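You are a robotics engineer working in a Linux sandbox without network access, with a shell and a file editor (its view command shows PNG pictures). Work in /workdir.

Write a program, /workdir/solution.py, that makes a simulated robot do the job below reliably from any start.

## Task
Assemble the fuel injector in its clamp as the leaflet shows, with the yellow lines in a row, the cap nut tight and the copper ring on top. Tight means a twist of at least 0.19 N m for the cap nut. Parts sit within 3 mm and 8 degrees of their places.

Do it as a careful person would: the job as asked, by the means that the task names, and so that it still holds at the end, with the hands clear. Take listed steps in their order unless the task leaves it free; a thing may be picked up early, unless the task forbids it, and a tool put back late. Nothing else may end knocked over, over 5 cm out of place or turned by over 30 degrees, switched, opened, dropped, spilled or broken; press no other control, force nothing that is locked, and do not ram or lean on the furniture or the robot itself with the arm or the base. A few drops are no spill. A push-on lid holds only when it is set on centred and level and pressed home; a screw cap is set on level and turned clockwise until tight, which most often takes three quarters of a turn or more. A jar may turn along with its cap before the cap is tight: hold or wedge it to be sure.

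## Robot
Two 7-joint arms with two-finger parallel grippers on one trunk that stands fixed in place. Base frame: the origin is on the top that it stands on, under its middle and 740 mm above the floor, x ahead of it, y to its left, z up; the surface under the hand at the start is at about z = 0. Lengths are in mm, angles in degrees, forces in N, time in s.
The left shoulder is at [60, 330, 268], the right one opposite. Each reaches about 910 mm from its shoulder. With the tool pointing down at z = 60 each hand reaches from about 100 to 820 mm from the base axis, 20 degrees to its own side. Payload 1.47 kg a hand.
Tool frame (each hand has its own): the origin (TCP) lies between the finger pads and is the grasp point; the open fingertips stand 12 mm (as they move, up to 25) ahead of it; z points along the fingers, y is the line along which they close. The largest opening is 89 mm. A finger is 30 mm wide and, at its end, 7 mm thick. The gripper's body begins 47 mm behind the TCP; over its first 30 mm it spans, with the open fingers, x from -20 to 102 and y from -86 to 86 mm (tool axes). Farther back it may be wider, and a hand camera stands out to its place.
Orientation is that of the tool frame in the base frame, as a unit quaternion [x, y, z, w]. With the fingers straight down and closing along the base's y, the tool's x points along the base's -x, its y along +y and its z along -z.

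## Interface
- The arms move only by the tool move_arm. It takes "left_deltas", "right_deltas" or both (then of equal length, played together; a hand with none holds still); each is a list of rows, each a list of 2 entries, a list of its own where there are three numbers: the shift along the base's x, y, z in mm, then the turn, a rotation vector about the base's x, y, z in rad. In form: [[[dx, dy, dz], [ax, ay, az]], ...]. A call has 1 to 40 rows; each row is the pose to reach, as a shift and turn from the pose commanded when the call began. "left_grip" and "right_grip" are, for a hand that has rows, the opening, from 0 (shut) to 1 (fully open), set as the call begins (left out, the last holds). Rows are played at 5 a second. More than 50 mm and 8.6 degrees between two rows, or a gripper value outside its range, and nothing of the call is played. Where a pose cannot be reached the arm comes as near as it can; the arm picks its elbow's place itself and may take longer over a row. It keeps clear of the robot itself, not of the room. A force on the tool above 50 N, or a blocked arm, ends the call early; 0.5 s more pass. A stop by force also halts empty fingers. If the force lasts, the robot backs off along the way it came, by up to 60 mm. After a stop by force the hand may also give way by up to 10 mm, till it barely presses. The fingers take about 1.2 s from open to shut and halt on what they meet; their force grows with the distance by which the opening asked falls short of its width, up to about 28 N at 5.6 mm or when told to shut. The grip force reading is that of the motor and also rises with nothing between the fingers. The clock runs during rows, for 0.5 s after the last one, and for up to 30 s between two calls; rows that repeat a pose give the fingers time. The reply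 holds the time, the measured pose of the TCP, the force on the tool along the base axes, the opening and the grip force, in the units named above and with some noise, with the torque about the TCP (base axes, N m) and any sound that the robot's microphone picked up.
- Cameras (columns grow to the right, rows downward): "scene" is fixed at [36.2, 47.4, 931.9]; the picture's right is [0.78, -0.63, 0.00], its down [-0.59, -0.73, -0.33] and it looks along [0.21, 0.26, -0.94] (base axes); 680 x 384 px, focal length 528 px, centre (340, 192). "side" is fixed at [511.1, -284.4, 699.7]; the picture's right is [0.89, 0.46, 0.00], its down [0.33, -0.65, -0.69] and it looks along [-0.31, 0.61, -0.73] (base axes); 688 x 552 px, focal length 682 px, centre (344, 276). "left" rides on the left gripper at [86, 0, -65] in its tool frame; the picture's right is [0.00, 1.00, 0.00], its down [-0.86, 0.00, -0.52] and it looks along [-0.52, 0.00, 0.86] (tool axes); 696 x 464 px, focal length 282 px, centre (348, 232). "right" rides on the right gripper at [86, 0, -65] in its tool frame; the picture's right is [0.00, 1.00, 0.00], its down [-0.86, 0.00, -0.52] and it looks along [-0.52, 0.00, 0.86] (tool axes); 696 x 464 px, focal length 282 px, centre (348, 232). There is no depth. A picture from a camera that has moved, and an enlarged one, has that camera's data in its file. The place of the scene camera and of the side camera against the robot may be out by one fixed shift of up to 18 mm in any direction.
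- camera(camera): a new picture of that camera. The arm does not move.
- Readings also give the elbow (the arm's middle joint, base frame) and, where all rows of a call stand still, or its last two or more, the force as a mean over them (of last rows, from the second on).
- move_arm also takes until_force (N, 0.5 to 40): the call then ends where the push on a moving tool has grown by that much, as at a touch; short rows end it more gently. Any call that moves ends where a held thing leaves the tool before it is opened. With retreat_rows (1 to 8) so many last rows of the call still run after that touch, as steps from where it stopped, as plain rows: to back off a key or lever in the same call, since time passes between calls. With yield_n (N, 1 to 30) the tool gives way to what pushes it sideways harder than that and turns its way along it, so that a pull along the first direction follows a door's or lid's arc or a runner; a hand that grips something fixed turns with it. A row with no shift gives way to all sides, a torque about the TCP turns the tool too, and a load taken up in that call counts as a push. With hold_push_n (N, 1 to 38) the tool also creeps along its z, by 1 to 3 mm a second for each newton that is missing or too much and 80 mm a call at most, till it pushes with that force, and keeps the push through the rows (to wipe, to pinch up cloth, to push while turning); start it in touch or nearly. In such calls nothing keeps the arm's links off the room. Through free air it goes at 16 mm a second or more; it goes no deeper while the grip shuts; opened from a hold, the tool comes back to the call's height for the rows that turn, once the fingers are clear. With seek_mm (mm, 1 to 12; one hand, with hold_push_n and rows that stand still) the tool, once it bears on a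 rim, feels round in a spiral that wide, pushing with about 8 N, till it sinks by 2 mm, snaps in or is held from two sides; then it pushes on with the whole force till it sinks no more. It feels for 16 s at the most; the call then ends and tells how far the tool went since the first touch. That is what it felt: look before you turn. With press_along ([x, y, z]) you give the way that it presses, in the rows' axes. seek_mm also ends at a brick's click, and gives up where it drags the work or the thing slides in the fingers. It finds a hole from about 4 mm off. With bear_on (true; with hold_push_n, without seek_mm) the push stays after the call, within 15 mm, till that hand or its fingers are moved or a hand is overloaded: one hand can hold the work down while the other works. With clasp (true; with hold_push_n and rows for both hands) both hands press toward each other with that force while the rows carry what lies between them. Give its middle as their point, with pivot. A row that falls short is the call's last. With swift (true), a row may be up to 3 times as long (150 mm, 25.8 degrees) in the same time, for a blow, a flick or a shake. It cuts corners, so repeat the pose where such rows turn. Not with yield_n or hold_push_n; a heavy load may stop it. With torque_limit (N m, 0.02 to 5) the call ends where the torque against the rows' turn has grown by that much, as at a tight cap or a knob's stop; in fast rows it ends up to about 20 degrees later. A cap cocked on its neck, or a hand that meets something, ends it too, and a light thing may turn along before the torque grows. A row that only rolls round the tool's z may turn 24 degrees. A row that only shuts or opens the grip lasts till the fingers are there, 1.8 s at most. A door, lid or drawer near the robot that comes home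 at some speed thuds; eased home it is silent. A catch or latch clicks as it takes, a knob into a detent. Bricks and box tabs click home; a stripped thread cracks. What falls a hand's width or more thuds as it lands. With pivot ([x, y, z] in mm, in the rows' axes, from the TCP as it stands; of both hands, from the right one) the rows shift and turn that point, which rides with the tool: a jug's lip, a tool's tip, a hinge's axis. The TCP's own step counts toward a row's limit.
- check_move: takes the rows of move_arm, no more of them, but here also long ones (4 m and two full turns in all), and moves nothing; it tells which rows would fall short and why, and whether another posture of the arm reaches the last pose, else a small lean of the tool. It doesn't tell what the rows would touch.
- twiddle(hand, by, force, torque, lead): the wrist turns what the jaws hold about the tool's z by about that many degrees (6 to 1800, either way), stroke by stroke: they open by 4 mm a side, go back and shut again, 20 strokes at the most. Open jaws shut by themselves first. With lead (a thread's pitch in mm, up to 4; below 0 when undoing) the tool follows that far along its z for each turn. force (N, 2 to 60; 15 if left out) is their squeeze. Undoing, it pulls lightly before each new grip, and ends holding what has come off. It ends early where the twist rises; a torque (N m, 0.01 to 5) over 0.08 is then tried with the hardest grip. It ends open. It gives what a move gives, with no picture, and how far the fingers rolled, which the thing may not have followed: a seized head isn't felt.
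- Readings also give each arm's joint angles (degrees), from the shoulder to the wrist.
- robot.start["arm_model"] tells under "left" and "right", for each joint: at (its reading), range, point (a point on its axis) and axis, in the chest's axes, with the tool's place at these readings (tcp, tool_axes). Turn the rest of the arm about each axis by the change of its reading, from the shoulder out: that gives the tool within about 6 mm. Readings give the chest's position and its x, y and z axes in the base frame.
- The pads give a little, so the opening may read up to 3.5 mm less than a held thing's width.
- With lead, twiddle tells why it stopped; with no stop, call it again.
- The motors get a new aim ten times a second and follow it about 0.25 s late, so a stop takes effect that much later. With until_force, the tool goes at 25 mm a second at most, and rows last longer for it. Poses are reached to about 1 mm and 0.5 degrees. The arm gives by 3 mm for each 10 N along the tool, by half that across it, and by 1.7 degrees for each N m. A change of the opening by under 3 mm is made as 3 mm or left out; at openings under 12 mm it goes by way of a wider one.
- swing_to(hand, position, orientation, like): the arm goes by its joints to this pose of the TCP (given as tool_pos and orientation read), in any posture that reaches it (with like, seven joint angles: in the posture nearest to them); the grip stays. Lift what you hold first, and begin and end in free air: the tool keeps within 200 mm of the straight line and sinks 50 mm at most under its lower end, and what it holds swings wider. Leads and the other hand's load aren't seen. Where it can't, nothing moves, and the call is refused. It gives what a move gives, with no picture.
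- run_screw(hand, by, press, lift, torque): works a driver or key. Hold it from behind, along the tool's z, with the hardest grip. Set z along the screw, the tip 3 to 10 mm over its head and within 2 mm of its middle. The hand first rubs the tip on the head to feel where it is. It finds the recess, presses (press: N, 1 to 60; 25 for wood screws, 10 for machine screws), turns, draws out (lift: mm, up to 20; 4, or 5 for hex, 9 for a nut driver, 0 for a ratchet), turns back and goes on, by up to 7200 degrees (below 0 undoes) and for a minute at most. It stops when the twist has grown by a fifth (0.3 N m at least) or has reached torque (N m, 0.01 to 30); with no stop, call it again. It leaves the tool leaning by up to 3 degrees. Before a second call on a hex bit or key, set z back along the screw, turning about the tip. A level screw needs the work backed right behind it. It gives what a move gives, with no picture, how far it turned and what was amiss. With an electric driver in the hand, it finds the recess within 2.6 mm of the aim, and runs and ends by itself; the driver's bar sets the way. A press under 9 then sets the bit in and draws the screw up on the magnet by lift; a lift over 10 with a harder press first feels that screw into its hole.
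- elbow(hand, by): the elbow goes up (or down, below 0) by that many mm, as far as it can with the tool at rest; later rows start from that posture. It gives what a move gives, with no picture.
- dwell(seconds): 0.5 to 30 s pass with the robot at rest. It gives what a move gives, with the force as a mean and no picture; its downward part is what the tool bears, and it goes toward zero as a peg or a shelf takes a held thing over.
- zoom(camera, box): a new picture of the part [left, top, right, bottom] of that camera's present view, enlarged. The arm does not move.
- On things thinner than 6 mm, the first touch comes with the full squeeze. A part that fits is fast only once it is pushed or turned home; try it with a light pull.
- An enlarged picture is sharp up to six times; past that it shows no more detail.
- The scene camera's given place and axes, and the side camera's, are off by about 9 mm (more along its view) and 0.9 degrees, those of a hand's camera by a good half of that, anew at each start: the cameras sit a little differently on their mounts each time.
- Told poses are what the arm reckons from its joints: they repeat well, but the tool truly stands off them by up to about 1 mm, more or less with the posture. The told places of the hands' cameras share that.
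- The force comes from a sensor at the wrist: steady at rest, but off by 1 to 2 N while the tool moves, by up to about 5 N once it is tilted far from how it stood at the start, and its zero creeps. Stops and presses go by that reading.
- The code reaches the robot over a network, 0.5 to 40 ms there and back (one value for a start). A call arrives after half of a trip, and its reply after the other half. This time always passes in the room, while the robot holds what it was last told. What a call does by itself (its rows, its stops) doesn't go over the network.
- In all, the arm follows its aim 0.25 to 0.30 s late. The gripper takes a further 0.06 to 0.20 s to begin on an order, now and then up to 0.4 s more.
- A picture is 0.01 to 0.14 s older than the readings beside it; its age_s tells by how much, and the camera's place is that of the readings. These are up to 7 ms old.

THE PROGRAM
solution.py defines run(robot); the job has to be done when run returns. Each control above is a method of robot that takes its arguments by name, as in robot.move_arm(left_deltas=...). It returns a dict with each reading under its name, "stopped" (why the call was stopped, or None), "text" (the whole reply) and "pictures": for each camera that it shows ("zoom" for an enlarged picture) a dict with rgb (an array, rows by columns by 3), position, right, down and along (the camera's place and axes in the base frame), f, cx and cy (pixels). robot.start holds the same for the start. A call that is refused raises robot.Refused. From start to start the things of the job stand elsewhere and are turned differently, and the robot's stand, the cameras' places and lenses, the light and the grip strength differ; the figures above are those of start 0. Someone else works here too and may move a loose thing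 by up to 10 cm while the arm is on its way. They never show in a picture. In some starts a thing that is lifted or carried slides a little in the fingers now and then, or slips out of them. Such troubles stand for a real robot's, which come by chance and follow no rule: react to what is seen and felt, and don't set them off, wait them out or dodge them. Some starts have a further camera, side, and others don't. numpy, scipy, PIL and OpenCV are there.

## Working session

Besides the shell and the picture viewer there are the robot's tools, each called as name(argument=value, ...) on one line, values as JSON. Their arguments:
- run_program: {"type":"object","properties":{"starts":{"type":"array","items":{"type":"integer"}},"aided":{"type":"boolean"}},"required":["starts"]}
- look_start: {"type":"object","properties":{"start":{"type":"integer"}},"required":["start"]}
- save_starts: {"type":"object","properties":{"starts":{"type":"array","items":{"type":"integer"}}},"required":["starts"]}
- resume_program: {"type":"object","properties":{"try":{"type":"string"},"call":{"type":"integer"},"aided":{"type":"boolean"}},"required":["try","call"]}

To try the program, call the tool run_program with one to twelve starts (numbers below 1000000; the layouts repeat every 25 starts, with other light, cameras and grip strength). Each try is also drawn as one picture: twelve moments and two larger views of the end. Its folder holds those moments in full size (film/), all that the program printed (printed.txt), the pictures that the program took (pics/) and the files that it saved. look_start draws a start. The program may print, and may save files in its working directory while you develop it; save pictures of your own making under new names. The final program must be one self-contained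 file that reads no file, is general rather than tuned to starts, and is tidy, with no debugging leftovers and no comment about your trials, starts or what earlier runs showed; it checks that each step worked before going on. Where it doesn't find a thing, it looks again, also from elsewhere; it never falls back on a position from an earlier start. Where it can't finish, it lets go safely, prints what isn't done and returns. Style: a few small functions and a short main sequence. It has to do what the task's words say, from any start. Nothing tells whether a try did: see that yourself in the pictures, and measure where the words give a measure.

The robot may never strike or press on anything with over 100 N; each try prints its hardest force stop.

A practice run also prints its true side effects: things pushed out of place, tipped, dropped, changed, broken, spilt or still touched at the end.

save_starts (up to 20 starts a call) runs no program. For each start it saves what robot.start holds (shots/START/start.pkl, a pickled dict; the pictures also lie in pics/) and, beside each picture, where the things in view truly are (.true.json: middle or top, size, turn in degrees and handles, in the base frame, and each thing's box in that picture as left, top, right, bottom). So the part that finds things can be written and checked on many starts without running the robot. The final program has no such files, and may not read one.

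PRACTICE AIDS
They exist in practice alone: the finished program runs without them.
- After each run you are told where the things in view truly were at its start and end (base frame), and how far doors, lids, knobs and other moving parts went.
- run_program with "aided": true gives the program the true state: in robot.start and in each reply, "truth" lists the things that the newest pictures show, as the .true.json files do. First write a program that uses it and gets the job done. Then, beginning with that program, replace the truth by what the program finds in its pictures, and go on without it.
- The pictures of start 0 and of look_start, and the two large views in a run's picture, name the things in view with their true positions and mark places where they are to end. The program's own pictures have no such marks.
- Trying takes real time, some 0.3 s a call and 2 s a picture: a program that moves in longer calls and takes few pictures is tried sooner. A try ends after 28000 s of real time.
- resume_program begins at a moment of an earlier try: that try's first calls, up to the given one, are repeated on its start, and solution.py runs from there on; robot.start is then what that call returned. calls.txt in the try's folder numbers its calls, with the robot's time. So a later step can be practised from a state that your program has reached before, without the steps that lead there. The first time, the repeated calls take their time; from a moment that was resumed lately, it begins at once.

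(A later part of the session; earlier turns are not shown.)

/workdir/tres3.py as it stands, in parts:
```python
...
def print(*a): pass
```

```bash
cd /workdir && cat src/a_geom.py src/b_const.py src/f_parts.py src/d_hand.py
```

```text
"""Assembles the fuel injector in its clamp with the left arm.

The hand camera surveys the table and is calibrated on the injector body. Then each part, in the
leaflet's order, is measured from close by, taken, lowered into its seat by feel and checked there.
Lengths are in mm, angles in degrees and forces in N.
"""
from collections import Counter
from contextlib import suppress
from copy import copy
from dataclasses import dataclass
from functools import cache, cached_property, lru_cache
from itertools import groupby, product

import cv2
import numpy as np
from scipy import ndimage
from scipy.optimize import least_squares
from scipy.spatial.transform import Rotation

EX, EY, EZ = np.eye(3)


def unit(v):
    return v / (np.linalg.norm(v, axis=-1, keepdims=True) + 1e-9)


def turn(axis, degrees):
    return Rotation.from_rotvec(np.multiply(axis, degrees), degrees=True).as_matrix()


def heading(v):
    return np.degrees(np.arctan2(v[1], v[0]))


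def wrap(degrees):
    return (degrees + 180) % 360 - 180


def frame(position, axes=np.eye(3)):
    """A pose as a 4 x 4 matrix."""
    pose = np.eye(4)
    pose[:3, :3], pose[:3, 3] = axes, position
    return pose


def carry(pose, points):
    return np.asarray(points) @ pose[:3, :3].T + pose[:3, 3]


def nudged(pose, step):
    """The pose shifted by step[:3] (mm) and turned by step[3:] (degrees), both in the outer axes."""
    return frame(pose[:3, 3] + step[:3], turn(np.asarray(step[3:], float), 1) @ pose[:3, :3])


def raised(pose, height):
    return nudged(pose, [0, 0, height, 0, 0, 0])


def lattice(*spans):
    """All points of a grid with the given (from, to, step) along each axis."""
    axes = [np.linspace(a, b, int(np.ceil(abs(b - a) / step)) + 1) for a, b, step in spans]
    return np.stack(np.meshgrid(*axes, indexing="ij"), -1).reshape(-1, len(spans))


def square(half, step):
    """The points of a level grid about the origin."""
    return lattice((-half, half, step), (-half, half, step), (0, 0, 1))
CAMERA = frame([86, 0, -65], np.array([[0, 1, 0], [-0.8566, 0, -0.516], [-0.516, 0, 0.8566]]).T)
PICTURE, FOCAL = np.array([696, 464]), 282.5
FINGERTIP = 25.0
BODY_TOP = 100.4
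COLLAR = 18.4  # the height of the nozzle's
DOWELS = (4.35, 11.93), (4.35, -11.93)
SHIFTS, SHIFTS_AND_YAW, SLIDES_AND_YAW = np.eye(6)[:3], np.eye(6)[[0, 1, 2, 5]], np.eye(6)[[0, 1, 5]]
MOUNT_TRUST = np.repeat([0.25, 2.0], 3)
UP, DOWN, OUT = (0, 1), (0, -1), (1, 0)
WRIST = 247.0  # from the TCP back to the wrist's bend
TIGHT = 0.25  # N m; the cap nut needs 0.19
SLIP = 20.0  # how far a held part may have slid down in the fingers
MAST_ROOM = 150.0  # kept between the elbow and the robot's mast
EASY_JOINTS = np.array([170, 100, 35, 179, 171, 170, 171])
def rectangle(half_x, half_y, near_z, far_z):
    return np.array([(-half_x, -half_y, near_z), (-half_x, half_y, near_z), (half_x, half_y, far_z),
                     (half_x, -half_y, far_z)], float)


def tube(outer, inner, height):
    return Shape([(0, 0), (outer, 0), (outer, height), (0, height)],
                 [(0, 0, 0, inner, DOWN), (0, 0, height, inner, UP)])


def drilled(z, bore):
    return [(0, 0, z, bore, UP), (-12.7, 0, z, 1.05, UP), *((x, y, z, 2.75, UP) for x, y in DOWELS)]


BODY = Shape([(0, -8), (17.4, -8), (17.4, 0), (0, 0)], drilled(0, 8.45)).above(-1)
HOLDER = Shape([(0, 0)], [(0, 28, 27.5, 4.4, UP), (-50, 28, 21.5, 4.4, UP), (50, 28, 16, 4.5, UP)],
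               rectangle(77.8, 51.9, 16, 16))
NUT_GROOVES = Shape([(0, 0)], [(0, 0, z, 21.7, OUT) for z in (34, 38, 48)])
LEAFLET = Shape([(0, 0)], corners=rectangle(96, 210, 0, 265) + 96 * EX)

# Blocks that stand on the table: x, y, half length, half width, corner radius, top.
CLAMP_BLOCKS = [(0, 0, 0, 0, 19, 100), (0, 0, 49, 58, 0, 10), (1, 0, 25, 36, 0, 37), (-28, 0, 28, 13, 0, 73),
                *((x, 0, 8, 43, 0, 32) for x in (-20, 20)),
                *((x, y, 0, 0, 7, 18) for x in (-39, 39) for y in (-48, 48))]
HOLDER_BLOCKS = [(0, 0, 78, 52, 0, 16), (0, 28, 0, 0, 4, 28), (-50, 28, 0, 0, 4, 23)]
ARM_BLOCKS = [(0, 0, 0, 0, 66, 14), (0, 0, 0, 0, 48, 100)]
LEAFLET_BLOCKS = [(x + 3, 0, 3, 230, 1, 1.37 * (x + 6)) for x in range(0, 192, 6)] + [(290, 0, 100, 230, 1, 268)]

# Colours, as logarithms of red and of blue over green, less those of the table.
STEEL, BRASS, BLUE, COPPER = (0.2, 0.17), (0.33, -0.34), (-0.1, 0.46), (0.66, -0.25)


@dataclass(eq=False)
class Part:
    name: str
    shape: Shape
    colour: tuple
    seat: tuple  # where its foot belongs, from the middle of the body's top
    width: float  # where it is gripped
    free: float  # length above its foot that the fingers leave free
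    hidden: float  # length above its foot that does not show once it is in its seat
    sure: float = 0.42  # share of its edges that a close look has to show
    drop: float = 0.0  # height over its seat at which it is let go
    slack: float = 1.5  # it is in when the hand gets this near to that height
    keyed: bool = False  # its yellow line has to meet the body's
    slot: tuple = None  # where it stands in the parts holder
    perch: float = 0.0  # height of the peg that it may sit on
    tilts: tuple = (0, 90)  # at which it can rest on a level top

    def showing(self, pose):
        """As much of its shape as shows where it rests."""
        return self.shape.above(13) if self.slot and pose[2, 2] > 0.99 and 2 < pose[2, 3] < 7 else self.shape

    def attitudes(self, step, tilts=None):
        """The ways in which it may rest over the origin: groups of poses, step degrees apart."""
        yaws = [frame(0, turn(EZ, yaw)) for yaw in range(0, 360, step)]
        groups = [[frame(self.perch * EZ)]] * bool(self.perch and not tilts)
        for tilt in tilts or self.tilts:
            turns = np.array_split(yaws, 1 if tilts else 3) if tilt % 180 else [yaws[:None if self is DISC else 1]]
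            groups += [list(group @ self.shape.tilted(tilt)) for group in turns]
        return groups


SLEEVE = Part("spacer sleeve", tube(7.8, 5, 13), BRASS, (0, 0, -56.4), 15.3, 4.5, 12, drop=52.8)
SPRING = Part("spring", tube(7.8, 4.9, 31), BLUE, (0, 0, -43.4), 15.8, 16, 30, 0.27, drop=28.5, slack=6)
THRUST = Part("thrust piece", Shape([(0, 0), (4.2, 0), (4.2, 8), (7.8, 8), (7.6, 19), (0, 19)]),
              STEEL, (0, 0, -20.4), 15.8, 11.5, 18, drop=9.8, tilts=(0, 90, 62, 180))
PINS = [Part("dowel pin", Shape([(0, 0), (1.4, 0), (2.5, 2.5), (2.5, 27.5), (1.4, 30), (0, 30)]),
             STEEL, (x, y, -10), 4.8, 14.5, 12, 0.35, slot=(slot, -28, 4.2)) for (x, y), slot in zip(DOWELS, (50, 0))]
DISC = Part("stop disc", Shape([(0, 0), (17.4, 0), (17.4, 12), (0, 12)], drilled(12, 2.55)),
            STEEL, (0, 0, 0), 34.9, 2, 11, slack=4, keyed=True, tilts=(0,))
NEEDLE = Part("nozzle needle", Shape([(0, 0), (1.4, 0), (2.25, 3), (2.25, 11.6), (4, 11.6), (4, 34), (2.9, 36),
                                      (2.9, 47), (0.45, 52.6), (0, 52.6)]),
              STEEL, (0, 0, 0.4), 8, 23, 13, 0.35, slack=5, slot=(-50, -28, 4.6))
NOZZLE = Part("nozzle", Shape([(0, 0), (17.35, 0), (17.35, COLLAR), (8.9, COLLAR), (8.9, 49),
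                               (3.3, 56), (1.2, 60), (0, 60)]),
              STEEL, (0, 0, 12), 17.7, 22, 17, 0.37, slack=3, keyed=True, tilts=(0, 105))
NUT = Part("cap nut", Shape([(0, 0), (21.8, 0), (21.8, 48), (20.7, 60), (0, 60)],
                            [(0, 0, 0, 18.6, DOWN), (0, 0, 60, 9.4, UP)]),
           STEEL, (0, 0, -18.4), 43.4, 15, 30, 0.22, drop=6.4, slack=6, tilts=(0, 90, 180))
RING = Part("copper ring", tube(16.4, 9.65, 4),
            COPPER, (0, 0, 41.6), 32.8, -1.8, 3, drop=3.5, slack=5, perch=16, tilts=(0,))
PARTS = [SLEEVE, SPRING, THRUST, *PINS, DISC, NEEDLE, NOZZLE, NUT, RING]
class Trouble(Exception):
    """A step that did not go as planned."""


def tool_axes(side, lean=0.0, roll=0.0):
    """Fingers down with the camera toward the heading side; lean tips them toward the camera, roll across it."""
    return turn(EZ, side) @ turn(EX, roll) @ turn(EY, -lean) * [1, -1, -1]


def between(a, b):
    """The shift and turn that take pose a to pose b."""
    return np.r_[b[:3, 3] - a[:3, 3], Rotation.from_matrix(b[:3, :3] @ a[:3, :3].T).as_rotvec(degrees=True)]


def steps(poses, shift, angle):
    """The poses after the first, with more put in so that no step is longer than shift or angle."""
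    out = []
    for a, b in zip(poses, poses[1:]):
        way = between(a, b)
        n = int(max(np.linalg.norm(way[:3]) / shift, np.linalg.norm(way[3:]) / angle)) + 1
        out += [nudged(a, way * i / n) for i in range(1, n + 1)]
    return out


class Arm:
    """The joints of an arm, in degrees, and where they put its tool."""

    def __init__(self, model, chest):
        self.at, self.axes = np.array(model["at"]), unit(np.array(model["axis"]))
        axes = Rotation.from_matrix(np.transpose(model["tool_axes"])).as_matrix()
        self.hinges, self.tool = np.add(model["point"], chest), frame(np.add(model["tcp"], chest), axes)
        low, high = np.transpose(model["range"])
        self.limits = np.maximum(low + 2, -EASY_JOINTS), np.minimum(high - 2, EASY_JOINTS)

    def posed(self, joints):
        """The tool's pose and the places of the joints."""
        moved, hinges = np.eye(4), []
        for hinge, axes in zip(self.hinges, turn(self.axes, (joints - self.at)[:, None])):
            hinges.append(carry(moved, hinge))
            moved = moved @ frame(hinge - axes @ hinge, axes)
        return moved @ self.tool, np.array(hinges)

    def solve(self, pose, start, weights):
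        """Joints that give the pose, stay near the start by these weights and keep the elbow off the mast; or None."""
        def misses(joints):
            tool, hinges = self.posed(joints)
            crowding = max(0, MAST_ROOM - np.hypot(*hinges[3, :2]))
            return np.r_[between(tool, pose) * [1, 1, 1, 4, 4, 4], 0.2 * crowding, weights * (joints - start)]

        limits = np.minimum(self.limits[0], start - 1), np.maximum(self.limits[1], start + 1)
        best = least_squares(misses, start, bounds=limits, ftol=1e-3, max_nfev=60)
        return best.x if np.abs(best.fun[:6]).max() < 1.5 else None

    def posture(self, pose):
        """Joints that give the pose with the elbow up and, if that will do, the wrist not turned over; or None."""
        swivel = np.clip(heading(carry(pose, -WRIST * EZ) - self.hinges[0]) * self.axes[0, 2], -165, 165)
        for wrists in product((-60, 0, 60), (50, 110), (-120, 0, 120)), product((-150, 150), (-50,), (-120, 0, 120)):
            starts = [np.array([swivel, -30, 0, 150, *wrist]) for wrist in wrists]
            starts.sort(key=lambda start: np.linalg.norm(between(self.posed(start)[0], pose)[3:]))
            for start in starts[:3]:
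                joints = self.solve(pose, start, 0.05 * np.eye(7)[2])
                if joints is not None:
                    return joints


class Hand:
    """One arm: its readings, moves and camera."""

    def __init__(self, robot, name):
        self.robot, self.name, self.reply = robot, name, robot.start
        self.arm = Arm(robot.start["arm_model"][name], robot.start["chest position"])
        self.shoulder, self.mount, self.table = self.arm.hinges[0], np.zeros(6), np.zeros(3)
        self.aim, self.load, self.tried = self.pose, np.zeros((0, 3)), Counter()

    def read(self, what):
        return self.reply[f"{self.name}_{what}"]

    @property
    def pose(self):
        return frame(self.read("tool_pos"), Rotation.from_quat(self.read("orientation")).as_matrix())

    @property
    def width(self):
        return self.read("gripper_width")

    def points(self):
        """Points that fill the hand and what it holds (tool axes)."""
        return np.r_[hand_points(round(self.width)), self.load]

    def around(self, bearing, radius, height, spin=0.0, lean=0.0):
        """A tool pose given about the arm's base; spin turns the camera away from straight outward."""
        position = self.shoulder * [1, 1, 0] + turn(EZ, bearing) @ [radius, 0, height]
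        return frame(position, tool_axes(bearing + spin, lean))

    def polar(self, pose):
        """The arguments of around that give this pose, and its roll."""
        out = pose[:3, 3] - self.shoulder
        side, roll, pitch = Rotation.from_matrix(pose[:3, :3] * [1, -1, -1]).as_euler("ZXY", degrees=True)
        return np.array([heading(out), np.hypot(*out[:2]), pose[2, 3], wrap(side - heading(out)), -pitch, roll])

    def stance(self, pose):
        """What poses that are much alike have in common."""
        return tuple(np.rint(self.polar(pose) / [30, 100, 80, 15, 9, 15]))

    def cramped(self, pose, points):
        """By how many mm the hand's points are too near the arm's own base."""
        return max(0, 78 - np.hypot(*(carry(pose, points) - self.shoulder)[:, :2].T).min())

    def folded(self, pose):
        """Whether the wrist is nearer to the shoulder than the elbow likes."""
        x, y, z = carry(np.linalg.inv(pose), self.shoulder)
        return np.hypot(np.hypot(x, y) - 76, z + WRIST) < 142

    def eased(self, pose, points):
        """The pose, leaned outward about the fingertips by as little as gives the arm room."""
        tips = frame(carry(pose, FINGERTIP * EZ))
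        across = unit(np.cross(EZ, tips[:3, 3] - self.shoulder))
        leaned = [tips @ frame(0, turn(across, lean)) @ np.linalg.inv(tips) @ pose for lean in range(0, 16, 3)]
        return min(leaned, key=lambda pose: self.cramped(pose, points) + 10 * self.folded(raised(pose, -15)))

    def rows(self, poses):
        ways = [between(self.aim, pose) for pose in poses]
        return {f"{self.name}_deltas": [[w[:3].tolist(), np.radians(w[3:]).tolist()] for w in ways]}

    def arrived(self, reply, pose):
        """Takes in the reply to a move; true if the pose was reached."""
        self.reply = reply
        shift, angle = np.linalg.norm(between(self.pose, pose).reshape(2, 3), axis=1)
        reached = not reply["stopped"] and shift < 3 and angle < 2
        held_up = not reply["stopped"] and np.linalg.norm(self.read("contact_force")) > 1.2 * shift + 2
        self.aim = pose if reached or held_up else self.pose
        if "left the tool" in (reply["stopped"] or "") and len(self.load):
            self.load = self.load[:0]
            raise Trouble("it slipped out of the fingers")
        if not reached and not reply["stopped"] and np.abs(self.read("contact_force")).max() < 3: say("   SHORT", self.robot.n, between(self.pose, pose), self.polar(pose).round(), np.round(self.read("joint angles")))  #DEV
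        return reached

    def play(self, poses, **options):
        return self.arrived(self.robot.move_arm(**self.rows(poses), **options), poses[-1])

    def swing(self, poses, joints):
        """Goes to the last pose by the joints or, if that is refused, by rows through them all."""
        position, orientation = poses[-1][:3, 3].tolist(), Rotation.from_matrix(poses[-1][:3, :3]).as_quat().tolist()
        try:
            reply = self.robot.swing_to(hand=self.name, position=position, orientation=orientation, like=list(joints))
        except self.robot.Refused:
            say("   REFUSED", self.robot.n, self.polar(poses[-1]).round(), joints.round(), np.round(self.read("joint angles")))  #DEV
            return self.move(*poses)
        if np.abs(joints - reply[self.name + "_joint angles"])[3:].max() > 8: say("   POSTURE", self.robot.n, joints.round(), reply[self.name + "_joint angles"])  #DEV
        return self.arrived(reply, poses[-1])

    def move(self, *poses, pace=40, **options):
        """Goes straight through the poses; true if it got to the last."""
        way = steps([self.aim, *poses], pace, 8)
        return all(self.play(way[i:i + 20], **options) for i in range(0, len(way), 20))

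    def outward(self, pose):
        """The pose, a little farther from the arm's own base."""
        return frame(18 * unit((pose[:3, 3] - self.shoulder) * [1, 1, 0])) @ pose

    def skirt(self, goal, pace):
        """After a move that fell short, goes to the goal's side by a way farther out; true if it got there."""
        return not self.reply["stopped"] and self.move(self.outward(self.aim), self.outward(goal), pace=pace)

    def lift(self, height, pace):
        """Goes straight up or, if the arm's own base is in the way, a little outward too; true if it got there."""
        goal = raised(self.aim, height)
        return self.move(goal, pace=pace) or self.skirt(goal, pace)

    def follow(self, line):
        """Goes through the postures: by the joints where there is room, and by rows near the arm's own base."""
        poses = [self.arm.posed(joints)[0] for joints in line]
        tight = [self.cramped(pose, self.points()) > 0 or len(line) < 4 for pose in poses]
        for (by_rows, _), run in groupby(range(1, len(line)), lambda i: (tight[i - 1] or tight[i], i // 20)):
            run = list(run)
            way = [poses[i] for i in run]
            if not (self.move(*way) if by_rows else self.swing(way, line[run[-1]])):
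                return False
        return True

    def home_in(self, pose):
        """Takes out what the arm is off a pose that it has just gone to."""
        for _ in range(3):
            miss = between(self.pose, pose)
            if np.linalg.norm(miss[:2]) < 0.35:
                break
            self.play([nudged(self.aim, 0.7 * miss)])

    def park(self, bearing):
        """Takes the hand up over everything and swings it into the open."""
        pose = self.around(bearing, 260, 350)
        self.lift(360 - self.aim[2, 3], 40)
        self.swing([pose], self.arm.posture(pose))

    def grip(self, width):
        if abs(width - self.width) > 2:
            self.play([self.aim], **{f"{self.name}_grip": min(1.0, width / 89)})

    def look(self, point=None, width=0.0):
        """A picture: the whole view, or about width mm around the point."""
        if point is None:
            return View(self.robot.camera(camera=self.name)["pictures"][self.name], self.mount, self.table)
        seen = carry(np.linalg.inv(self.pose @ CAMERA @ nudged(np.eye(4), self.mount)), point)
        half = PICTURE / 2 * np.clip(width * FOCAL / seen[2] / PICTURE[1], 1 / 6, 1)
        middle = np.clip(PICTURE / 2 + FOCAL * seen[:2] / seen[2], half, PICTURE - half)
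        box = np.rint(np.r_[middle - half, middle + half]).astype(int).tolist()
        return View(self.robot.zoom(camera=self.name, box=box)["pictures"]["zoom"], self.mount, self.table)
```

```bash
cd /workdir && cat src/g_site.py
```

```text
SURVEY = (95, 230), (62, 260), (30, 300), (-5, 300), (-40, 300), (-75, 280), (-45, 450)


def turned_to_line(pose, views):
    """The nozzle's pose, turned so that its x axis points at the yellow line on its collar."""
    angles = np.arange(360)
    points = np.array([turn(EZ, angle) @ [r, 0, COLLAR] for angle in angles for r in (11, 13, 15)])
    yellow = shown = 0
    for view in views:
        shows = ~NOZZLE.shape.hides(points, carry(np.linalg.inv(pose), view.pose[:3, 3]))
        blue = sample(view.colour[..., 1], view.project(points, pose)[None])[0] - view.table[1]
        yellow += (shows * np.clip(-3 * blue, 0, 1)).reshape(360, 3).sum(1)
        shown += shows.reshape(360, 3).sum(1)
    yellow = ndimage.gaussian_filter1d(yellow / np.maximum(shown, 1), 8, mode="wrap")
    if yellow.max() < 0.3:
        raise Trouble("its yellow line was not seen")
    return pose @ frame(0, turn(EZ, yellow.argmax()))


def turned_to_hexagon(pose, views):
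    """The lying cap nut's pose, with its z axis toward the end that has the grooves and the hexagon."""
    shifts = np.outer(np.arange(-2, 2.1, 0.4), pose[:3, 2])
    return search(NUT_GROOVES, [pose, pose @ NUT.shape.flip], shifts, views, 0.3)[0][1]


class Bench:
    """The working hand and what it has seen of the table."""

    def __init__(self, hand):
        self.hand, self.body, self.face, self.relief = hand, None, BODY_TOP, Relief(200)
        self.mounted, self.places, self.guesses, self.first_views = [], {}, {}, []
        self.searched, self.novelty = {part: [] for part in PARTS}, np.zeros(Relief.CELLS)

    def seat(self, part):
        return self.body @ frame(part.seat)

    def survey(self, aside=0, astray=None):
        """Looks over the whole table and finds what stands on it; a part that is astray may be anywhere."""
        poses = [self.hand.around(bearing - aside, radius, 330, 0, 20) for bearing, radius in SURVEY]
        self.views = self.pictures(poses, None, 0)
        self.hand.table[:] = table_colour(self.views)
        if self.body is None:
            self.relief = self.hull = Relief.carved(self.views)
            self.find_body()
        self.hull = Relief.carved(self.views)
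        keep("survey", self.views, part=astray and PARTS.index(astray))  #DEV
        self.find_fixtures()
        self.astray = astray
        self.take_stock()
        self.first_views = self.first_views or self.views

    def cells(self, least, most, z):
        """Places at height z in the work area that lie between least and most mm inside something."""
        depth = ndimage.distance_transform_edt(self.hull.heights > 0) * Relief.CELL
        x, y = np.moveaxis(Relief.PLACES, -1, 0)
        chosen = (depth >= least) & (depth <= most) & (x > -50) & (x < 680) & (y > -280) & (y < 820)
        places = Relief.PLACES[::2, ::2][chosen[::2, ::2]]
        return np.c_[places, np.full(len(places), z)]

    def find_body(self):
        """Finds the injector body and, on its top face, the error of the camera's mount."""
        cells = self.cells(8, 70, BODY_TOP)
        sightings = [found for view in self.views for found in search(BODY, [np.eye(4)], cells, [view], 1.5, 2)]

        def support(sighting):
            near = [score for score, pose in sightings if np.linalg.norm(pose - sighting[1]) < 35]
            return np.square([sighting[0], *near]).sum()

        while sightings and max(map(support, sightings)) > 0.15:
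            pose = max(sightings, key=support)[1]
            sightings = [(score, other) for score, other in sightings if np.linalg.norm(other - pose) > 35]
            top = pose[:3, 3]
            views = self.inspect(top, 90, 90, 3)
            bearing, radius = self.hand.polar(pose)[:2]
            views += self.pictures([self.hand.around(bearing + aside * 4000 / radius, max(radius, 190), 250, 40 * aside)
                                    for aside in (1, -1)], top, 90)
            pose, share = calibrate(BODY, pose, views)
            keep("body", views); say("body", pose[:3, 3], heading(pose[:3, 0]), share, self.hand.mount)  #DEV
            if share > 0.55:
                self.body = pose
                return
            self.hand.mount[:] = 0
        raise Trouble("the injector body was not found")

    def find_outline(self, shape, yaws, cells, blur, ways=(0,)):
        poses = [fit(shape, settle(shape, pose, self.views, 3 * blur, np.add.outer(ways, range(-3, 4)).flat),
                     self.views, SLIDES_AND_YAW, (4, 2))[0]
                 for _, pose in search(shape, [frame(0, turn(EZ, yaw)) for yaw in yaws], cells, self.views, blur, 4)]
        if not poses:
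            raise Trouble("the parts holder or the leaflet was not found")
        return max(poses, key=lambda pose: likeness(shape, pose, np.zeros((1, 3)), self.views, 0.5))

    def find_fixtures(self):
        cells = self.cells(1, 6, 0)
        leaflet = self.find_outline(LEAFLET, range(-30, 31, 4), cells[cells[:, 0] > self.body[0, 3]], 5)
        self.holder = self.find_outline(HOLDER, range(0, 180, 5), self.cells(36, 62, 0), 3, (0, 180))
        self.fixtures = Relief()
        self.fixtures.stand(leaflet, LEAFLET_BLOCKS)
        self.printed = self.fixtures.heights > 9
        self.fixtures.stand(self.body, CLAMP_BLOCKS)
        self.fixtures.stand(self.holder, HOLDER_BLOCKS)
        self.fixtures.stand(frame(self.hand.shoulder), ARM_BLOCKS)

    def chart(self, without=None):
        """The relief of the fixtures, of the parts and of whatever else the survey showed."""
        relief = Relief(np.maximum(self.fixtures.heights, self.unknown))
        for part, pose in self.places.items():
            if part is not without:
                relief.add(carry(pose, part.shape.solid))
        return relief

    def take_stock(self):
        """Notes where each part seems to be; the most distinct ones claim their places first."""
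        earlier, self.places, self.unknown = self.places, {part: self.seat(part) for part in self.mounted}, 0
        for part in (*PINS, NEEDLE, RING, SPRING, SLEEVE, NUT, NOZZLE, DISC, THRUST):
            if part not in self.mounted:
                found = self.lookalikes(part) if part is self.astray or not part.slot else []
                if part is self.astray:
                    found += self.newcomers(part) + [(0.3, earlier.get(part))] * (part in earlier)
                in_slot = [self.holder @ frame(part.slot)] if part.slot else []
                found = [(score - 0.07 * np.sqrt(self.visits(part, pose)), pose) for score, pose in found]
                self.guesses[part] = in_slot + distinct(found, part.shape)[:4]
                if self.guesses[part]:
                    self.places[part] = self.guesses[part][0]
        beyond_arm = np.linalg.norm(Relief.PLACES - self.hand.shoulder[:2], axis=-1) > 125
        self.unknown = self.hull.heights * (self.chart().widened(20) == 0) * beyond_arm
        self.relief = self.chart()

    def visits(self, part, pose):
        """How often the part has been looked for there since it was last in the fingers."""
        return sum(np.hypot(*(carry(pose, part.shape.middle) - spot)[:2]) < 12 for spot in self.searched[part])

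    def in_sight(self):
        """The cells of the work area where a part would lie in the open."""
        level = (self.hull.heights == 0) | (self.fixtures.heights > 0) & ~self.printed
        near = (np.linalg.norm(Relief.PLACES - self.body[:2, 3], axis=-1) < 450) & (Relief.PLACES[..., 0] > -40)
        low = (self.fixtures.heights < 40) & ~self.printed
        return near & low & ndimage.maximum_filter(level, 25) & (self.hull.off_table() < 6)

    def newcomers(self, part):
        """(score, pose) of the part wherever something has turned up since the first survey."""
        shape, size = part.shape, max(part.shape.height, 2 * part.shape.radius)
        ground = np.dstack([Relief.PLACES, self.fixtures.heights])
        middles = ground + min(shape.radius, shape.height) * EZ
        signs = [cv2.GaussianBlur(sample(view.news(first), view.project(middles)), (0, 0), 1 + size / 8)
                 for view, first in product(self.views, self.first_views) if np.allclose(view.told, first.told, atol=2)]
        if len(signs) >= 3:
            self.novelty = np.sort(signs, axis=0)[-3:-1].mean(0) * self.in_sight()
        peaks = (self.novelty == ndimage.maximum_filter(self.novelty, 25)) & (self.novelty > 0.03)
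        clearest = sorted(zip(self.novelty[peaks], ground[peaks]), key=lambda peak: -peak[0])[:4]
        return [(like + 0.4 * np.sqrt(sign), pose) for sign, spot in clearest for like, pose in
                search(shape, sum(part.attitudes(15), []), square(size / 3, 2) + spot, self.views, 1.2)]

    def lookalikes(self, part):
        """(score, pose) of the part wherever the survey shows something of its colour and shape."""
        shape, patch, stride = part.shape, (int(part.shape.radius) | 1,) * 2, 1 + (part.shape.radius > 10)
        ground = self.chart().widened(0.7 * shape.radius)
        room = (ground <= 16) & self.in_sight()
        cells, gaps, votes = np.dstack([Relief.PLACES, ground])[::stride, ::stride], 0, 0
        for view in self.views:
            pixels = view.project(cells + (part.perch + min(shape.height, 2 * shape.radius, 18) - 1) * EZ)
            gaps += sample(cv2.blur(view.bare, patch), pixels) > 0.6
            coloured = np.max([view.tinted(tint) for tint in np.linspace(part.colour, STEEL, 5)[:3]], 0)
            votes += sample(cv2.blur(coloured, patch), pixels) > 0.25
        cells = cells[room[::stride, ::stride] & (votes >= 2 + 2 * gaps)]
        ways, blur = part.attitudes(10 if part.slot else 20), max(0.7, shape.radius / 12)
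        raised_up = search(shape, ways[bool(part.perch)], cells[cells[:, 2] > 0], self.views, blur, 4)
        return (search(shape, sum(ways, []), cells[cells[:, 2] == 0], self.views, blur, 8)
                + [(score - 0.1, pose) for score, pose in raised_up])

    def measure(self, part, guess, views):
        """The part's pose near the guess, whichever way it rests, and how well the views bear it out."""
        shape, middle = part.showing(guess), carry(guess, part.shape.middle)
        levels = self.fixtures.heights[self.fixtures.index(middle + square(16, 8))]
        trials = [(0, 8, levels[12], poses, SHIFTS_AND_YAW if poses[1:] else SHIFTS) for poses in part.attitudes(10)]
        if shape is not part.shape:
            trials = [(-0.15, 5, part.slot[2], [np.eye(4)], SHIFTS)]
        elif part is self.astray and len(views) > 1:
            tilts = range(0, 91 if shape.reversible else 181, 10)
            trials += [(0.15, 8, level, poses, np.eye(6))
                       for level in set(levels[levels <= 16]) for poses in part.attitudes(10, tilts)]
        fits = []
        for doubt, span, level, poses, free in trials:
            rough = search(shape, poses, square(span, span / 8) + [*middle[:2], level], views, 0.6)[0][1]
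            if poses[1:]:
                rough = settle(shape, rough, views, 4, (-5, -2.5, 0, 2.5, 5))
            pose, share = fit(shape, rough, views, free, (1.2, 0.7, 0.4, 0.4))
            sunk = shape.bottom(rough) - shape.bottom(pose)
            doubt += max(0, abs(sunk) - 8) / 40
            fits.append((raised(pose, sunk), share + likeness(shape, pose, np.zeros((1, 3)), views, 0.6)[0] - doubt))
        self.fits = sorted((round(f[1], 2) for f in fits), reverse=True)[:3]; self.best = max(f[1] for f in fits)  #DEV
        return max(fits, key=lambda item: item[1])

    def odds(self, part, pose):
        """What the place adds to a match's score: more where something is new. The edges of other things pass
        easily for a thin or a round part, and the leaflet's drawings for any."""
        core, others = carry(pose, part.shape.core), self.chart(without=part)
        cells = others.index(core)
        if self.printed[cells].mean() > 0.8:
            return -1
        odds = min(0.2, 1.5 * self.novelty[cells].max()) * (part is self.astray)
        if part.slot and part.showing(pose) is part.shape:
            within = (others.heights * (self.fixtures.heights == 0))[cells] > np.maximum(core[:, 2], 9)
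            return odds - 0.07 - 0.3 * within.mean()
        return odds / 2 - 0.25 * (part in (SLEEVE, DISC, RING))

    def examine(self, part, guess):
        """Looks closely at a place where the part may be, every other time from other sides; gives its pose there."""
        middle = carry(guess, part.shape.middle)
        views = self.inspect(middle, 60 + part.shape.height / 2, count=3 - self.visits(part, guess) % 2)
        pose, score = self.measure(part, guess, views)
        if np.linalg.norm(carry(pose, part.shape.middle) - middle) > 6:
            pose, score = self.measure(part, pose, views)
        keep(part.name, views); say("locate", part.name, carry(pose, part.shape.middle), pose[2, 2], score, self.odds(part, pose), true(part.name))  #DEV
        if score + self.odds(part, pose) < 0.43 + part.sure / 2:
            raise Trouble("it is not there")
        if part is NOZZLE and pose[2, 2] > 0.5:
            return turned_to_line(pose, views)
        return turned_to_hexagon(pose, views) if part is NUT and abs(pose[2, 2]) < 0.5 else pose

    def locate(self, part):
        """Goes through the places where the part may be, till it is found."""
        loose = {other: pose for other, pose in self.places.items() if other is not part and other not in self.mounted}
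        mistaken = [pose for other, pose in loose.items() if {part, other} == {DISC, NOZZLE}]
        for guess in self.guesses[part] + mistaken:
            self.searched[part].append(carry(guess, part.shape.middle))
            with suppress(Trouble):
                self.places[part] = pose = self.examine(part, guess)
                for other in loose:
                    if np.linalg.norm(loose[other][:2, 3] - pose[:2, 3]) < 8:
                        del self.places[other]
                self.relief = self.chart()
                return
        raise Trouble("it was not found")

    def forearm_is_clear(self, hinges):
        return self.relief.rise(np.linspace(hinges[3], hinges[4], 8), 60) <= -70

    def can_reach(self, pose):
        """Whether the arm gets to the pose; near its own base, the way down to it is checked too."""
        hand, joints = self.hand, self.hand.arm.posture(pose)
        way = [raised(pose, rise) for rise in (0, 20, 45)] if hand.polar(pose)[1] < 150 else [pose]
        return (joints is not None and self.forearm_is_clear(hand.arm.posed(joints)[1])
                and not any("no clear" in hand.robot.check_move(**hand.rows([step]))["text"] for step in way))

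    def route(self, goal, above):
        """Postures that lead from over the hand to at least so far above the goal, clear of everything; or None."""
        hand, points, room = self.hand, self.hand.points(), 12 + SLIP * bool(len(self.hand.load))

        def crowding(joints):
            tool, hinges = hand.arm.posed(joints)
            blocked = self.relief.rise(carry(tool, points), 14) > -room or not self.forearm_is_clear(hinges)
            return np.inf if blocked or np.hypot(*hinges[3, :2]) < MAST_ROOM - 25 else hand.cramped(tool, points)

        def landings(pose, joints):
            for rise in (0, 15, 30, 50, 75, 100, 130, 170, 220, 280) if joints is not None else ():
                lifted = hand.arm.solve(raised(pose, rise), joints, 0.01)
                if lifted is not None and crowding(lifted) < np.inf:
                    yield rise, lifted

        pairs = product(landings(hand.aim, np.array(hand.read("joint angles"))),
                        landings(raised(goal, above), hand.arm.posture(goal)))
        for (_, a), (_, b) in sorted(pairs, key=lambda pair: 2 * pair[0][0] + pair[1][0]):
            line, most = np.linspace(a, b, int(np.abs(b - a).max() / 3) + 2), max(crowding(a), crowding(b)) + 2
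            if all(crowding(joints) < most for joints in line):
                return line

    def hop(self, goal, above=0.0):
        """Lifts the hand, swings it over the goal and lowers it to so far above; true if it got there."""
        hand, line = self.hand, self.route(goal, above)
        if line is None:
            say("   NOROUTE", hand.polar(hand.aim).round(), hand.polar(goal).round(), np.round(hand.read("joint angles")))  #DEV
            return False
        rise = hand.arm.posed(line[0])[0][2, 3] - hand.aim[2, 3]
        arrived = (rise < 5 or hand.lift(rise, 20)) and hand.follow(line)
        if hand.reply["stopped"]:
            raise Trouble("the arm met something on its way")
        return arrived and self.descend(raised(goal, above))

    def descend(self, goal):
        """Lowers the hand to the goal, from farther out if the arm's own base is in the way; true if it got there."""
        hand = self.hand
        room = self.relief.rise(carry(hand.outward(goal), hand.points()), 4) < -2
        return hand.move(goal, pace=20) or room and hand.skirt(goal, 20) and hand.move(goal, pace=10)

    def travel(self, goal, above=0.0):
        """Takes the hand to so far above the goal, if need be by way of the open space near where it is or is going."""
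        hand = self.hand
        for bearing in (None, *(np.clip(hand.polar(end)[0], -65, 50) for end in (hand.aim, goal))):
            if bearing is not None and not self.hop(hand.around(bearing, 270, 280)):
                hand.park(bearing)
            if self.hop(goal, above):
                return
        raise Trouble("the arm did not get there")

    def withdraw(self):
        """Takes the hand straight up till it is clear of everything."""
        rise = self.relief.rise(carry(self.hand.aim, np.r_[hand_points(0), self.hand.points()]), 14)
        self.hand.lift(np.clip(rise + 15, 1, 120), 12)

    def lookouts(self, point, height, count):
        """Tool poses, well apart in spin, from which the camera has a clear view of the point."""
        bearing, radius = self.hand.polar(frame(point))[:2]
        points, costs = np.r_[hand_points(0), hand_points(89)], {}
        for spin in range(-135, 136, 15):
            pose = self.hand.eased(self.hand.around(bearing, max(radius, 175), point[2] + height, spin), points)
            rise = max(0, self.relief.rise(carry(pose, points), 14) + 15)
            pose = raised(pose, rise)
            sight = point + np.outer(np.arange(40, 150, 4), unit(carry(pose, CAMERA[:3, 3]) - point))
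            x, y, z = carry(np.linalg.inv(pose @ CAMERA), point)
            hidden = self.relief.rise(sight, 8) > 0 or y / z > 0.4
            costs[spin] = (rise + 300 * hidden + 50 * self.hand.cramped(pose, points) + abs(abs(spin) - 45) / 3, pose)
        chosen = []
        for spin in sorted(costs, key=lambda spin: costs[spin][0]):
            if len(chosen) < count and all(abs(spin - other) > 150 / count for other in chosen):
                chosen.append(spin)
        return [costs[spin][1] for spin in sorted(chosen, reverse=bool(self.hand.polar(self.hand.aim)[3] > 0))]

    def pictures(self, poses, point, width):
        """Views of the point from those of the tool poses that the hand gets to."""
        views = []
        for pose in poses:
            with suppress(Trouble):
                self.travel(pose)
                self.hand.grip(89)
                views.append(self.hand.look(point, width))
        if 2 * len(views) < len(poses):
            raise Trouble("the camera could not be brought there")
        return views

    def inspect(self, point, width, height=115, count=2):
        return self.pictures(self.lookouts(point, height, count), point, width)
```

```bash
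cd /workdir && cat src/c_see.py && sed -n 330,445p runs/070_start5007/calls.txt | cut -c1-150
```

```text
class Shape:
    """A turned part: its profile of (radius, height) corners, from the foot round the outside to the
    top. Circles (x, y, z, radius, facing) and the corners of a flat outline add further edges."""

    def __init__(self, profile, circles=(), corners=()):
        self.profile = np.array(profile, float)
        self.radius, self.height = self.profile.max(0)
        sides = np.diff(self.profile, axis=0)
        normals = unit(sides[:, ::-1] * [1, -1])
        rims = []
        for (r, z), before, after in zip(self.profile[1:-1], normals, normals[1:]):
            if before[0] * after[1] - before[1] * after[0] > 0.3:
                rims.append(self.circle(0, 0, z, r, before, after))
        rims += [self.circle(*circle, circle[-1]) for circle in circles]
        for a, b in zip(corners, np.roll(corners, 1, 0)):
            rims.append(np.broadcast_arrays(np.linspace(a, b, 20)[1:-1], unit(b - a), EZ, EZ))
        self.rim = np.concatenate(rims, axis=1)
        self.limb = np.array([(*(start + side * t), side[0] / side[1])
                              for start, side in zip(self.profile, sides) if side[1] > max(2, 2 * abs(side[0]))
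                              for t in np.linspace(0.15, 0.85, int(np.clip(side[1] / 1.5, 3, 14)))]).reshape(-1, 3)
        box = lattice(*[(-self.radius, self.radius, 1.3)] * 2, (0, self.height, 1.3))
        self.solid, self.middle = box[self.depth(box) >= 0], self.height / 2 * EZ
        self.flip = frame(2 * self.middle, turn(EX, 180))
        self.reversible = np.allclose(self.profile[:, 0], self.profile[::-1, 0])
        self.core = np.array([turn(EZ, 137 * i) @ [0.6 * self.depth(z * EZ), 0, z]
                              for i, z in enumerate(np.linspace(0.2, 0.8, 16) * self.height)])

    @staticmethod
    def circle(x, y, z, r, *faces):
        a = np.linspace(0, 2 * np.pi, int(12 + 1.5 * r), endpoint=False)
        out = np.stack([np.cos(a), np.sin(a), 0 * a], 1)
        return np.array([[x, y, z] + r * out, np.cross(EZ, out), *(nr * out + nz * EZ for nr, nz in faces)])

    def above(self, z):
        """The shape without its edges below that height."""
        shape = copy(self)
        shape.rim, shape.limb = self.rim[:, self.rim[0, :, 2] > z], self.limb[self.limb[:, 1] > z]
        return shape

    def bottom(self, pose):
        """The height of its lowest point at that pose."""
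        return pose[2, 3] + (self.profile @ [-np.hypot(*pose[2, :2]), pose[2, 2]]).min()

    def tilted(self, tilt):
        """The pose in which it rests with its middle over the origin and its axis so far from upright."""
        pose = frame(0, turn(EY, tilt)) @ frame(-self.middle)
        return raised(pose, -self.bottom(pose))

    def edges(self, eye):
        """Points on the edges seen from each eye (part axes), their directions and whether they show."""
        points, along, face_a, face_b = self.rim
        sight = eye[:, None] - points
        shows = np.maximum((sight * face_a).sum(-1), (sight * face_b).sum(-1)) > 0
        points, along = (np.broadcast_to(a, sight.shape) for a in (points, along))
        r, z, slope = self.limb.T[..., None]
        level = eye[:, None] * [1, 1, 0]
        sine = r / np.maximum(np.linalg.norm(level, axis=-1, keepdims=True), 1e-6)
        for side in (1, -1):
            out = unit(level) * sine + side * np.cross(EZ, unit(level)) * np.sqrt(np.clip(1 - sine ** 2, 0, 1))
            points = np.concatenate([points, r * out + z * EZ], 1)
            along = np.concatenate([along, EZ + slope * out], 1)
            shows = np.concatenate([shows, sine[..., 0] < 0.7], 1)
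        return points, along, shows

    def depth(self, points):
        """How far the points lie within the part's side."""
        return np.interp(points[..., 2] * 0.999, *self.profile.T[::-1], 0, 0) - np.linalg.norm(points[..., :2], axis=-1)

    def hides(self, points, eye):
        """Which of the points the part itself hides from the eye."""
        return (self.depth(points[:, None] + unit(eye - points)[:, None] * np.arange(1, 50, 1.5)[:, None]) > 0.3).any(1)


class View:
    """A picture of a hand camera. All views of that camera share mount, its error on the hand, and
    table, the colour in which it sees the table."""

    def __init__(self, picture, mount, table):
        self.rgb = picture["rgb"]  #DEV
        self.told = frame(picture["position"], np.array([picture[k] for k in ("right", "down", "along")]).T)
        self.lens = np.array([[picture["f"], 0, picture["cx"]], [0, picture["f"], picture["cy"]], [0, 0, 1]])
        self.mount, self.table = mount, table
        enlarged = picture["f"] > 1.8 * FOCAL
        self.tone = cv2.GaussianBlur(np.sqrt(np.float32(picture["rgb"]) + 4), (0, 0), 1.3 if enlarged else 0.8)
        gx, gy = (cv2.Sobel(self.tone, -1, *d) / 8 for d in ((1, 0), (0, 1)))
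        doubled = np.dstack([(gx * gx - gy * gy).sum(-1), 2 * (gx * gy).sum(-1)])
        strength = np.linalg.norm(doubled, axis=-1, keepdims=True)
        self.grain = doubled / (strength + 4 * np.median(strength) + 0.02)
        red, green, blue = np.moveaxis(2 * np.log(self.tone), -1, 0)
        self.colour = np.dstack([red - green, blue - green, green])

    @property
    def pose(self):
        return self.told @ nudged(np.eye(4), self.mount)

    def matrix(self, pose=np.eye(4)):
        return self.lens @ (np.linalg.inv(self.pose) @ pose)[:3]

    def project(self, points, pose=np.eye(4)):
        m = self.matrix(pose)
        q = points @ m[:, :3].T + m[:, 3]
        return q[..., :2] / np.maximum(q[..., 2:], 1) - 0.5

    def scale(self, point):
        """Pixels per mm at that point."""
        return self.lens[0, 0] / max(1.0, (point - self.pose[:3, 3]) @ self.pose[:3, 2])

    def tinted(self, tint):
        """The pixels whose colour differs from the table's by about that tint."""
        return np.float32(np.linalg.norm(self.colour[..., :2] - self.table[:2] - tint, axis=-1) < 0.15)

    @cached_property
    def bare(self):
        return self.tinted(0) * (self.colour[..., 2] > self.table[2] - 0.8)

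    def news(self, earlier):
        """The pixels that show something which an earlier view from the same place does not."""
        now, then, near = self.tone * np.median(earlier.tone / self.tone), earlier.tone, np.ones((3, 3))
        contrast, before = (cv2.morphologyEx(tone, cv2.MORPH_GRADIENT, near).max(-1) for tone in (now, then))
        changed = np.abs(now - then).max(-1) > 0.45 + 0.8 * cv2.dilate(before, near)
        return np.float32(changed & (cv2.GaussianBlur(contrast - before, (0, 0), 5) > 0))

    @lru_cache(maxsize=16)
    def spread(self, sigma):
        near, wide = (cv2.GaussianBlur(self.grain, (0, 0), s) for s in (sigma, 2 * sigma + 3))
        return (near - 0.8 * wide) * np.float32(np.hypot(1, sigma / 1.8))

    def blurred(self, sigma):
        """The directions of the edges, spread over about sigma pixels; even texture cancels out."""
        return self.spread(round(2 * float(np.clip(sigma, 0.5, 12))) / 2)

    def outline(self, shape, pose, shifts=np.zeros((1, 3))):
        """The shape's edges at the pose, moved by each of the shifts: points, pixels, normals, weights."""
        shifts = shifts @ pose[:3, :3]
        eye = carry(np.linalg.inv(pose), self.pose[:3, 3])
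        points, along, shows = shape.edges(eye - shifts)
        points = points + shifts[:, None]
        pixels = self.project(points, pose)
        step = self.project(points + along, pose) - pixels
        return points, pixels, unit(step)[..., ::-1] * [1, -1], shows


def sample(image, pixels):
    """The image's values at the pixels (rows x columns x 2), zero outside it."""
    return cv2.remap(image, np.ascontiguousarray(pixels, np.float32), None, cv2.INTER_LINEAR)


def agreement(grain, normals):
    """Near 1 where the grain is that of a clear edge with this normal, near -1 across it."""
    nx, ny = np.moveaxis(normals, -1, 0)
    return grain[..., 0] * (nx * nx - ny * ny) + grain[..., 1] * 2 * nx * ny


def likeness(shape, pose, shifts, views, blur):
    """For each shift of the pose: how well the edges in the best views follow the shape, less how much
    bare table shows through it."""
    scores, gaps = [], []
    for view in views:
        _, pixels, normals, shows = view.outline(shape, pose, shifts)
        distance = max(100, view.pose[2, 3] - pose[2, 3] - shifts[0, 2])
        grain = sample(view.blurred(blur * view.lens[0, 0] / distance), pixels)
        scores.append((agreement(grain, normals) * shows).sum(1) / np.maximum(shows.sum(1), 1))
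        gaps.append(sample(view.bare, view.project(carry(pose, shape.core) + shifts[:, None])).mean(1))
    return np.sort(scores, axis=0)[-3:].mean(0) - 0.3 * (shape.radius > 5) * np.sort(gaps, axis=0)[-3:].mean(0)


def search(shape, poses, shifts, views, blur, count=1):
    """The best few (score, pose) among the poses moved by each of the shifts, well apart from each other."""
    scores = np.array([np.concatenate([likeness(shape, pose, shifts[i:i + 2000], views, blur)
                                       for i in range(0, len(shifts), 2000)] + [[]]) for pose in poses])
    found = []
    while len(found) < count and (scores > -1).any():
        i, j = np.unravel_index(scores.argmax(), scores.shape)
        found.append((scores[i, j], frame(shifts[j]) @ poses[i]))
        scores[:, np.linalg.norm(shifts - shifts[j], axis=1) < 15] = -1
    return found


def distinct(found, shape):
    """The poses of these (score, pose), the best first, without those that are at the place of a better one."""
    poses = []
    for _, pose in sorted(found, key=lambda item: -item[0]):
        if all(np.linalg.norm(carry(pose - other, shape.middle)) > 6 for other in poses):
            poses.append(pose)
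    return poses


def settle(shape, pose, views, span, yaws=(0,)):
    """The best pose within span mm of the given one, on its level, turned by one of the yaws."""
    poses = [nudged(pose, [0, 0, 0, 0, 0, yaw]) for yaw in yaws]
    return search(shape, poses, square(span, span / 8), views, span / 14)[0][1]


def match_edges(view, shape, pose, reach):
    """Pairs the shape's edge points with the picture's edges within reach (mm) of them."""
    points, pixels, normals, shows = (a[0] for a in view.outline(shape, pose))
    shows = shows & ~shape.hides(points, carry(np.linalg.inv(pose), view.pose[:3, 3]))
    shows &= (pixels > 2).all(1) & (pixels < np.array(view.tone.shape[1::-1]) - 3).all(1)
    scale = view.scale(pose[:3, 3])
    span = max(2.5, reach * scale)
    offsets = np.arange(-np.ceil(span) - 2, np.ceil(span) + 2.1, 0.5)
    line = sample(view.tone, pixels[:, None] + offsets[:, None] * normals[:, None])
    slope = np.linalg.norm(ndimage.gaussian_filter1d(line, 1.5, axis=1, order=1), axis=-1) * 2
    peak = (slope[:, 1:-1] >= slope[:, :-2]) & (slope[:, 1:-1] >= slope[:, 2:])
    best = (peak * np.sqrt(slope[:, 1:-1]) * np.exp(-(offsets[1:-1] / span) ** 2)).argmax(1) + 1
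    a, b, c = (slope[np.arange(len(best)), best + i] for i in (-1, 0, 1))
    offset = offsets[best] + 0.25 * (a - c) / np.minimum(a - 2 * b + c, -1e-6)
    pixels = pixels + offset[:, None] * normals
    weight = np.clip(3 * agreement(sample(view.blurred(1.5), pixels[None])[0], normals) - 0.2, 0, 1)
    return points[shows], pixels[shows], normals[shows] / scale, (weight * (np.abs(offset) < span + 1))[shows]


def softened(errors, scale):
    """Errors far beyond the scale count for little."""
    return np.sign(errors) * scale * np.sqrt(np.log1p((errors / scale) ** 2))


def fit(shape, pose, views, free, reaches=(2, 1, 0.6, 0.4), with_mount=False):
    """Moves the pose along the free steps till the shape's edges lie on those in the views; with_mount
    also moves the camera's mount. Gives the pose and the share of the edges that was found."""
    free, mount = np.array(free, float), views[0].mount
    for reach in reaches:
        pairs = [match_edges(view, shape, pose, reach) for view in views]
        weights = np.concatenate([p[3] for p in pairs])
        if weights.sum() < 6:
            return pose, 0.0

        def misses(x):
            if with_mount:
                mount[:] = x[len(free):]
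            moved = nudged(pose, x[:len(free)] @ free)
            return np.concatenate([((view.project(points, moved) - pixels) * normals).sum(1)
                                   for view, (points, pixels, normals, _) in zip(views, pairs)])

        start = np.r_[np.zeros(len(free)), mount if with_mount else []]
        trust = np.r_[np.full(len(free), 0.01), MOUNT_TRUST][:len(start)]
        x = least_squares(lambda x: np.r_[softened(misses(x) * weights, reach / 4), trust * x], start, max_nfev=12).x
        errors, pose = misses(x), nudged(pose, x[:len(free)] @ free)
    return pose, float(np.mean(weights * (np.abs(errors) < 0.7 * reaches[-1])))


def calibrate(shape, pose, views):
    """Finds the camera's mount and the pose of a shape whose height is known; gives what fit gives."""
    mount, position = views[0].mount, pose[:3, 3]
    poses, shifts = [frame(position, turn(EZ, yaw)) for yaw in range(0, 360, 15)], square(36, 1.8)
    middles = [view.project(search(shape, poses, shifts, [view], 1)[0][1][:3, 3]) for view in views]

    def misses(x):
        mount[:] = x[2:]
        errors = [(view.project(position + [*x[:2], 0]) - middle) / view.scale(position)
                  for view, middle in zip(views, middles)]
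        return np.r_[softened(np.ravel(errors), 3) * 3, MOUNT_TRUST * mount]

    x = least_squares(misses, np.zeros(8)).x
    pose = settle(shape, frame(position + [*x[:2], 0]), views, 3, range(0, 360, 6))
    return fit(shape, pose, views, SLIDES_AND_YAW, with_mount=True)
330 400.0 s move_arm
331 400.0 s zoom
332 402.0 s swing_to
333 403.4 s swing_to
334 404.2 s move_arm
335 404.2 s zoom
336 406.3 s swing_to
337 407.1 s move_arm
338 407.1 s zoom
339 409.2 s swing_to
340 410.6 s swing_to
341 411.3 s move_arm
342 411.3 s zoom
343 413.2 s move_arm
344 413.3 s check_move
345 413.4 s check_move
346 415.0 s swing_to
347 415.9 s move_arm
348 415.9 s zoom
349 419.3 s move_arm
350 420.7 s move_arm
351 421.8 s move_arm
352 423.1 s move_arm
353 424.9 s swing_to
354 425.7 s move_arm
355 427.6 s move_arm
356 430.2 s move_arm
357 431.1 s move_arm
358 432.5 s move_arm
359 434.3 s swing_to
360 435.1 s move_arm
361 436.8 s move_arm
362 436.8 s zoom
363 438.9 s swing_to
364 440.3 s swing_to
365 441.0 s move_arm
366 441.0 s zoom
367 442.7 s swing_to
368 443.5 s move_arm
369 443.5 s zoom
370 445.6 s swing_to
371 447.0 s swing_to
372 447.7 s move_arm
373 447.7 s zoom
374 450.1 s move_arm
375 451.2 s check_move
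376 451.2 s check_move
377 452.6 s swing_to
378 453.4 s move_arm
379 453.4 s zoom
380 457.6 s move_arm
381 459.0 s move_arm
382 460.1 s move_arm
383 461.3 s move_arm
384 463.2 s swing_to
385 465.1 s swing_to
386 466.4 s swing_to
387 467.7 s move_arm
388 469.7 s move_arm
389 471.3 s move_arm
390 472.2 s move_arm
391 473.8 s move_arm
392 475.3 s swing_to
393 476.1 s move_arm
394 477.6 s move_arm
395 477.6 s zoom
396 479.6 s swing_to
397 481.1 s swing_to
398 481.8 s move_arm
399 481.8 s zoom
400 484.1 s swing_to
401 484.8 s move_arm
402 484.8 s zoom
403 486.9 s swing_to
404 488.3 s swing_to
405 489.1 s move_arm
406 489.1 s zoom
407 492.4 s move_arm
408 493.3 s check_move
409 493.3 s check_move
410 495.4 s swing_to
411 497.3 s swing_to
412 499.2 s swing_to
413 500.2 s swing_to
414 500.9 s move_arm
415 500.9 s zoom
416 504.8 s move_arm
417 505.6 s move_arm
418 506.4 s move_arm
419 508.3 s move_arm
420 509.5 s move_arm
421 510.7 s move_arm
422 512.6 s swing_to
423 514.5 s swing_to
424 515.9 s swing_to
425 517.3 s move_arm
426 519.2 s move_arm
427 523.8 s move_arm
428 526.9 s move_arm
429 527.9 s move_arm
430 529.8 s move_arm
431 530.8 s move_arm
432 532.8 s swing_to
433 533.5 s move_arm
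434 536.1 s move_arm
435 606.0 s twiddle
436 655.8 s twiddle
437 657.9 s move_arm
438 659.8 s swing_to
439 660.6 s move_arm
440 661.9 s move_arm
441 661.9 s zoom
442 664.0 s swing_to
443 665.4 s swing_to
444 666.1 s move_arm
445 666.1 s zoom
```

```bash
cd /workdir && python - <<'E'
import cv2,numpy as np,glob
d='runs/070_start5007/pics/'
ims=[]
for n in (319,324,327,331,368,372,400,405,435,439,485,489):
    f=glob.glob(d+f'{n}_zoom.png')
    if not f: print('no',n); continue
    im=cv2.imread(f[0]); H,W=im.shape[:2]
    c=im[H//2-200:H//2+200,W//2-200:W//2+200]; c=np.uint8((c/255)**0.7*255); cv2.putText(c,str(n),(4,16),0,0.6,(0,255,255)); ims.append(c)
while len(ims)%4: ims.append(ims[0]*0)
cv2.imwrite('v/a.png',np.vstack([np.hstack(ims[i:i+4]) for i in range(0,len(ims),4)]))
E
```

```text
(no output)
```

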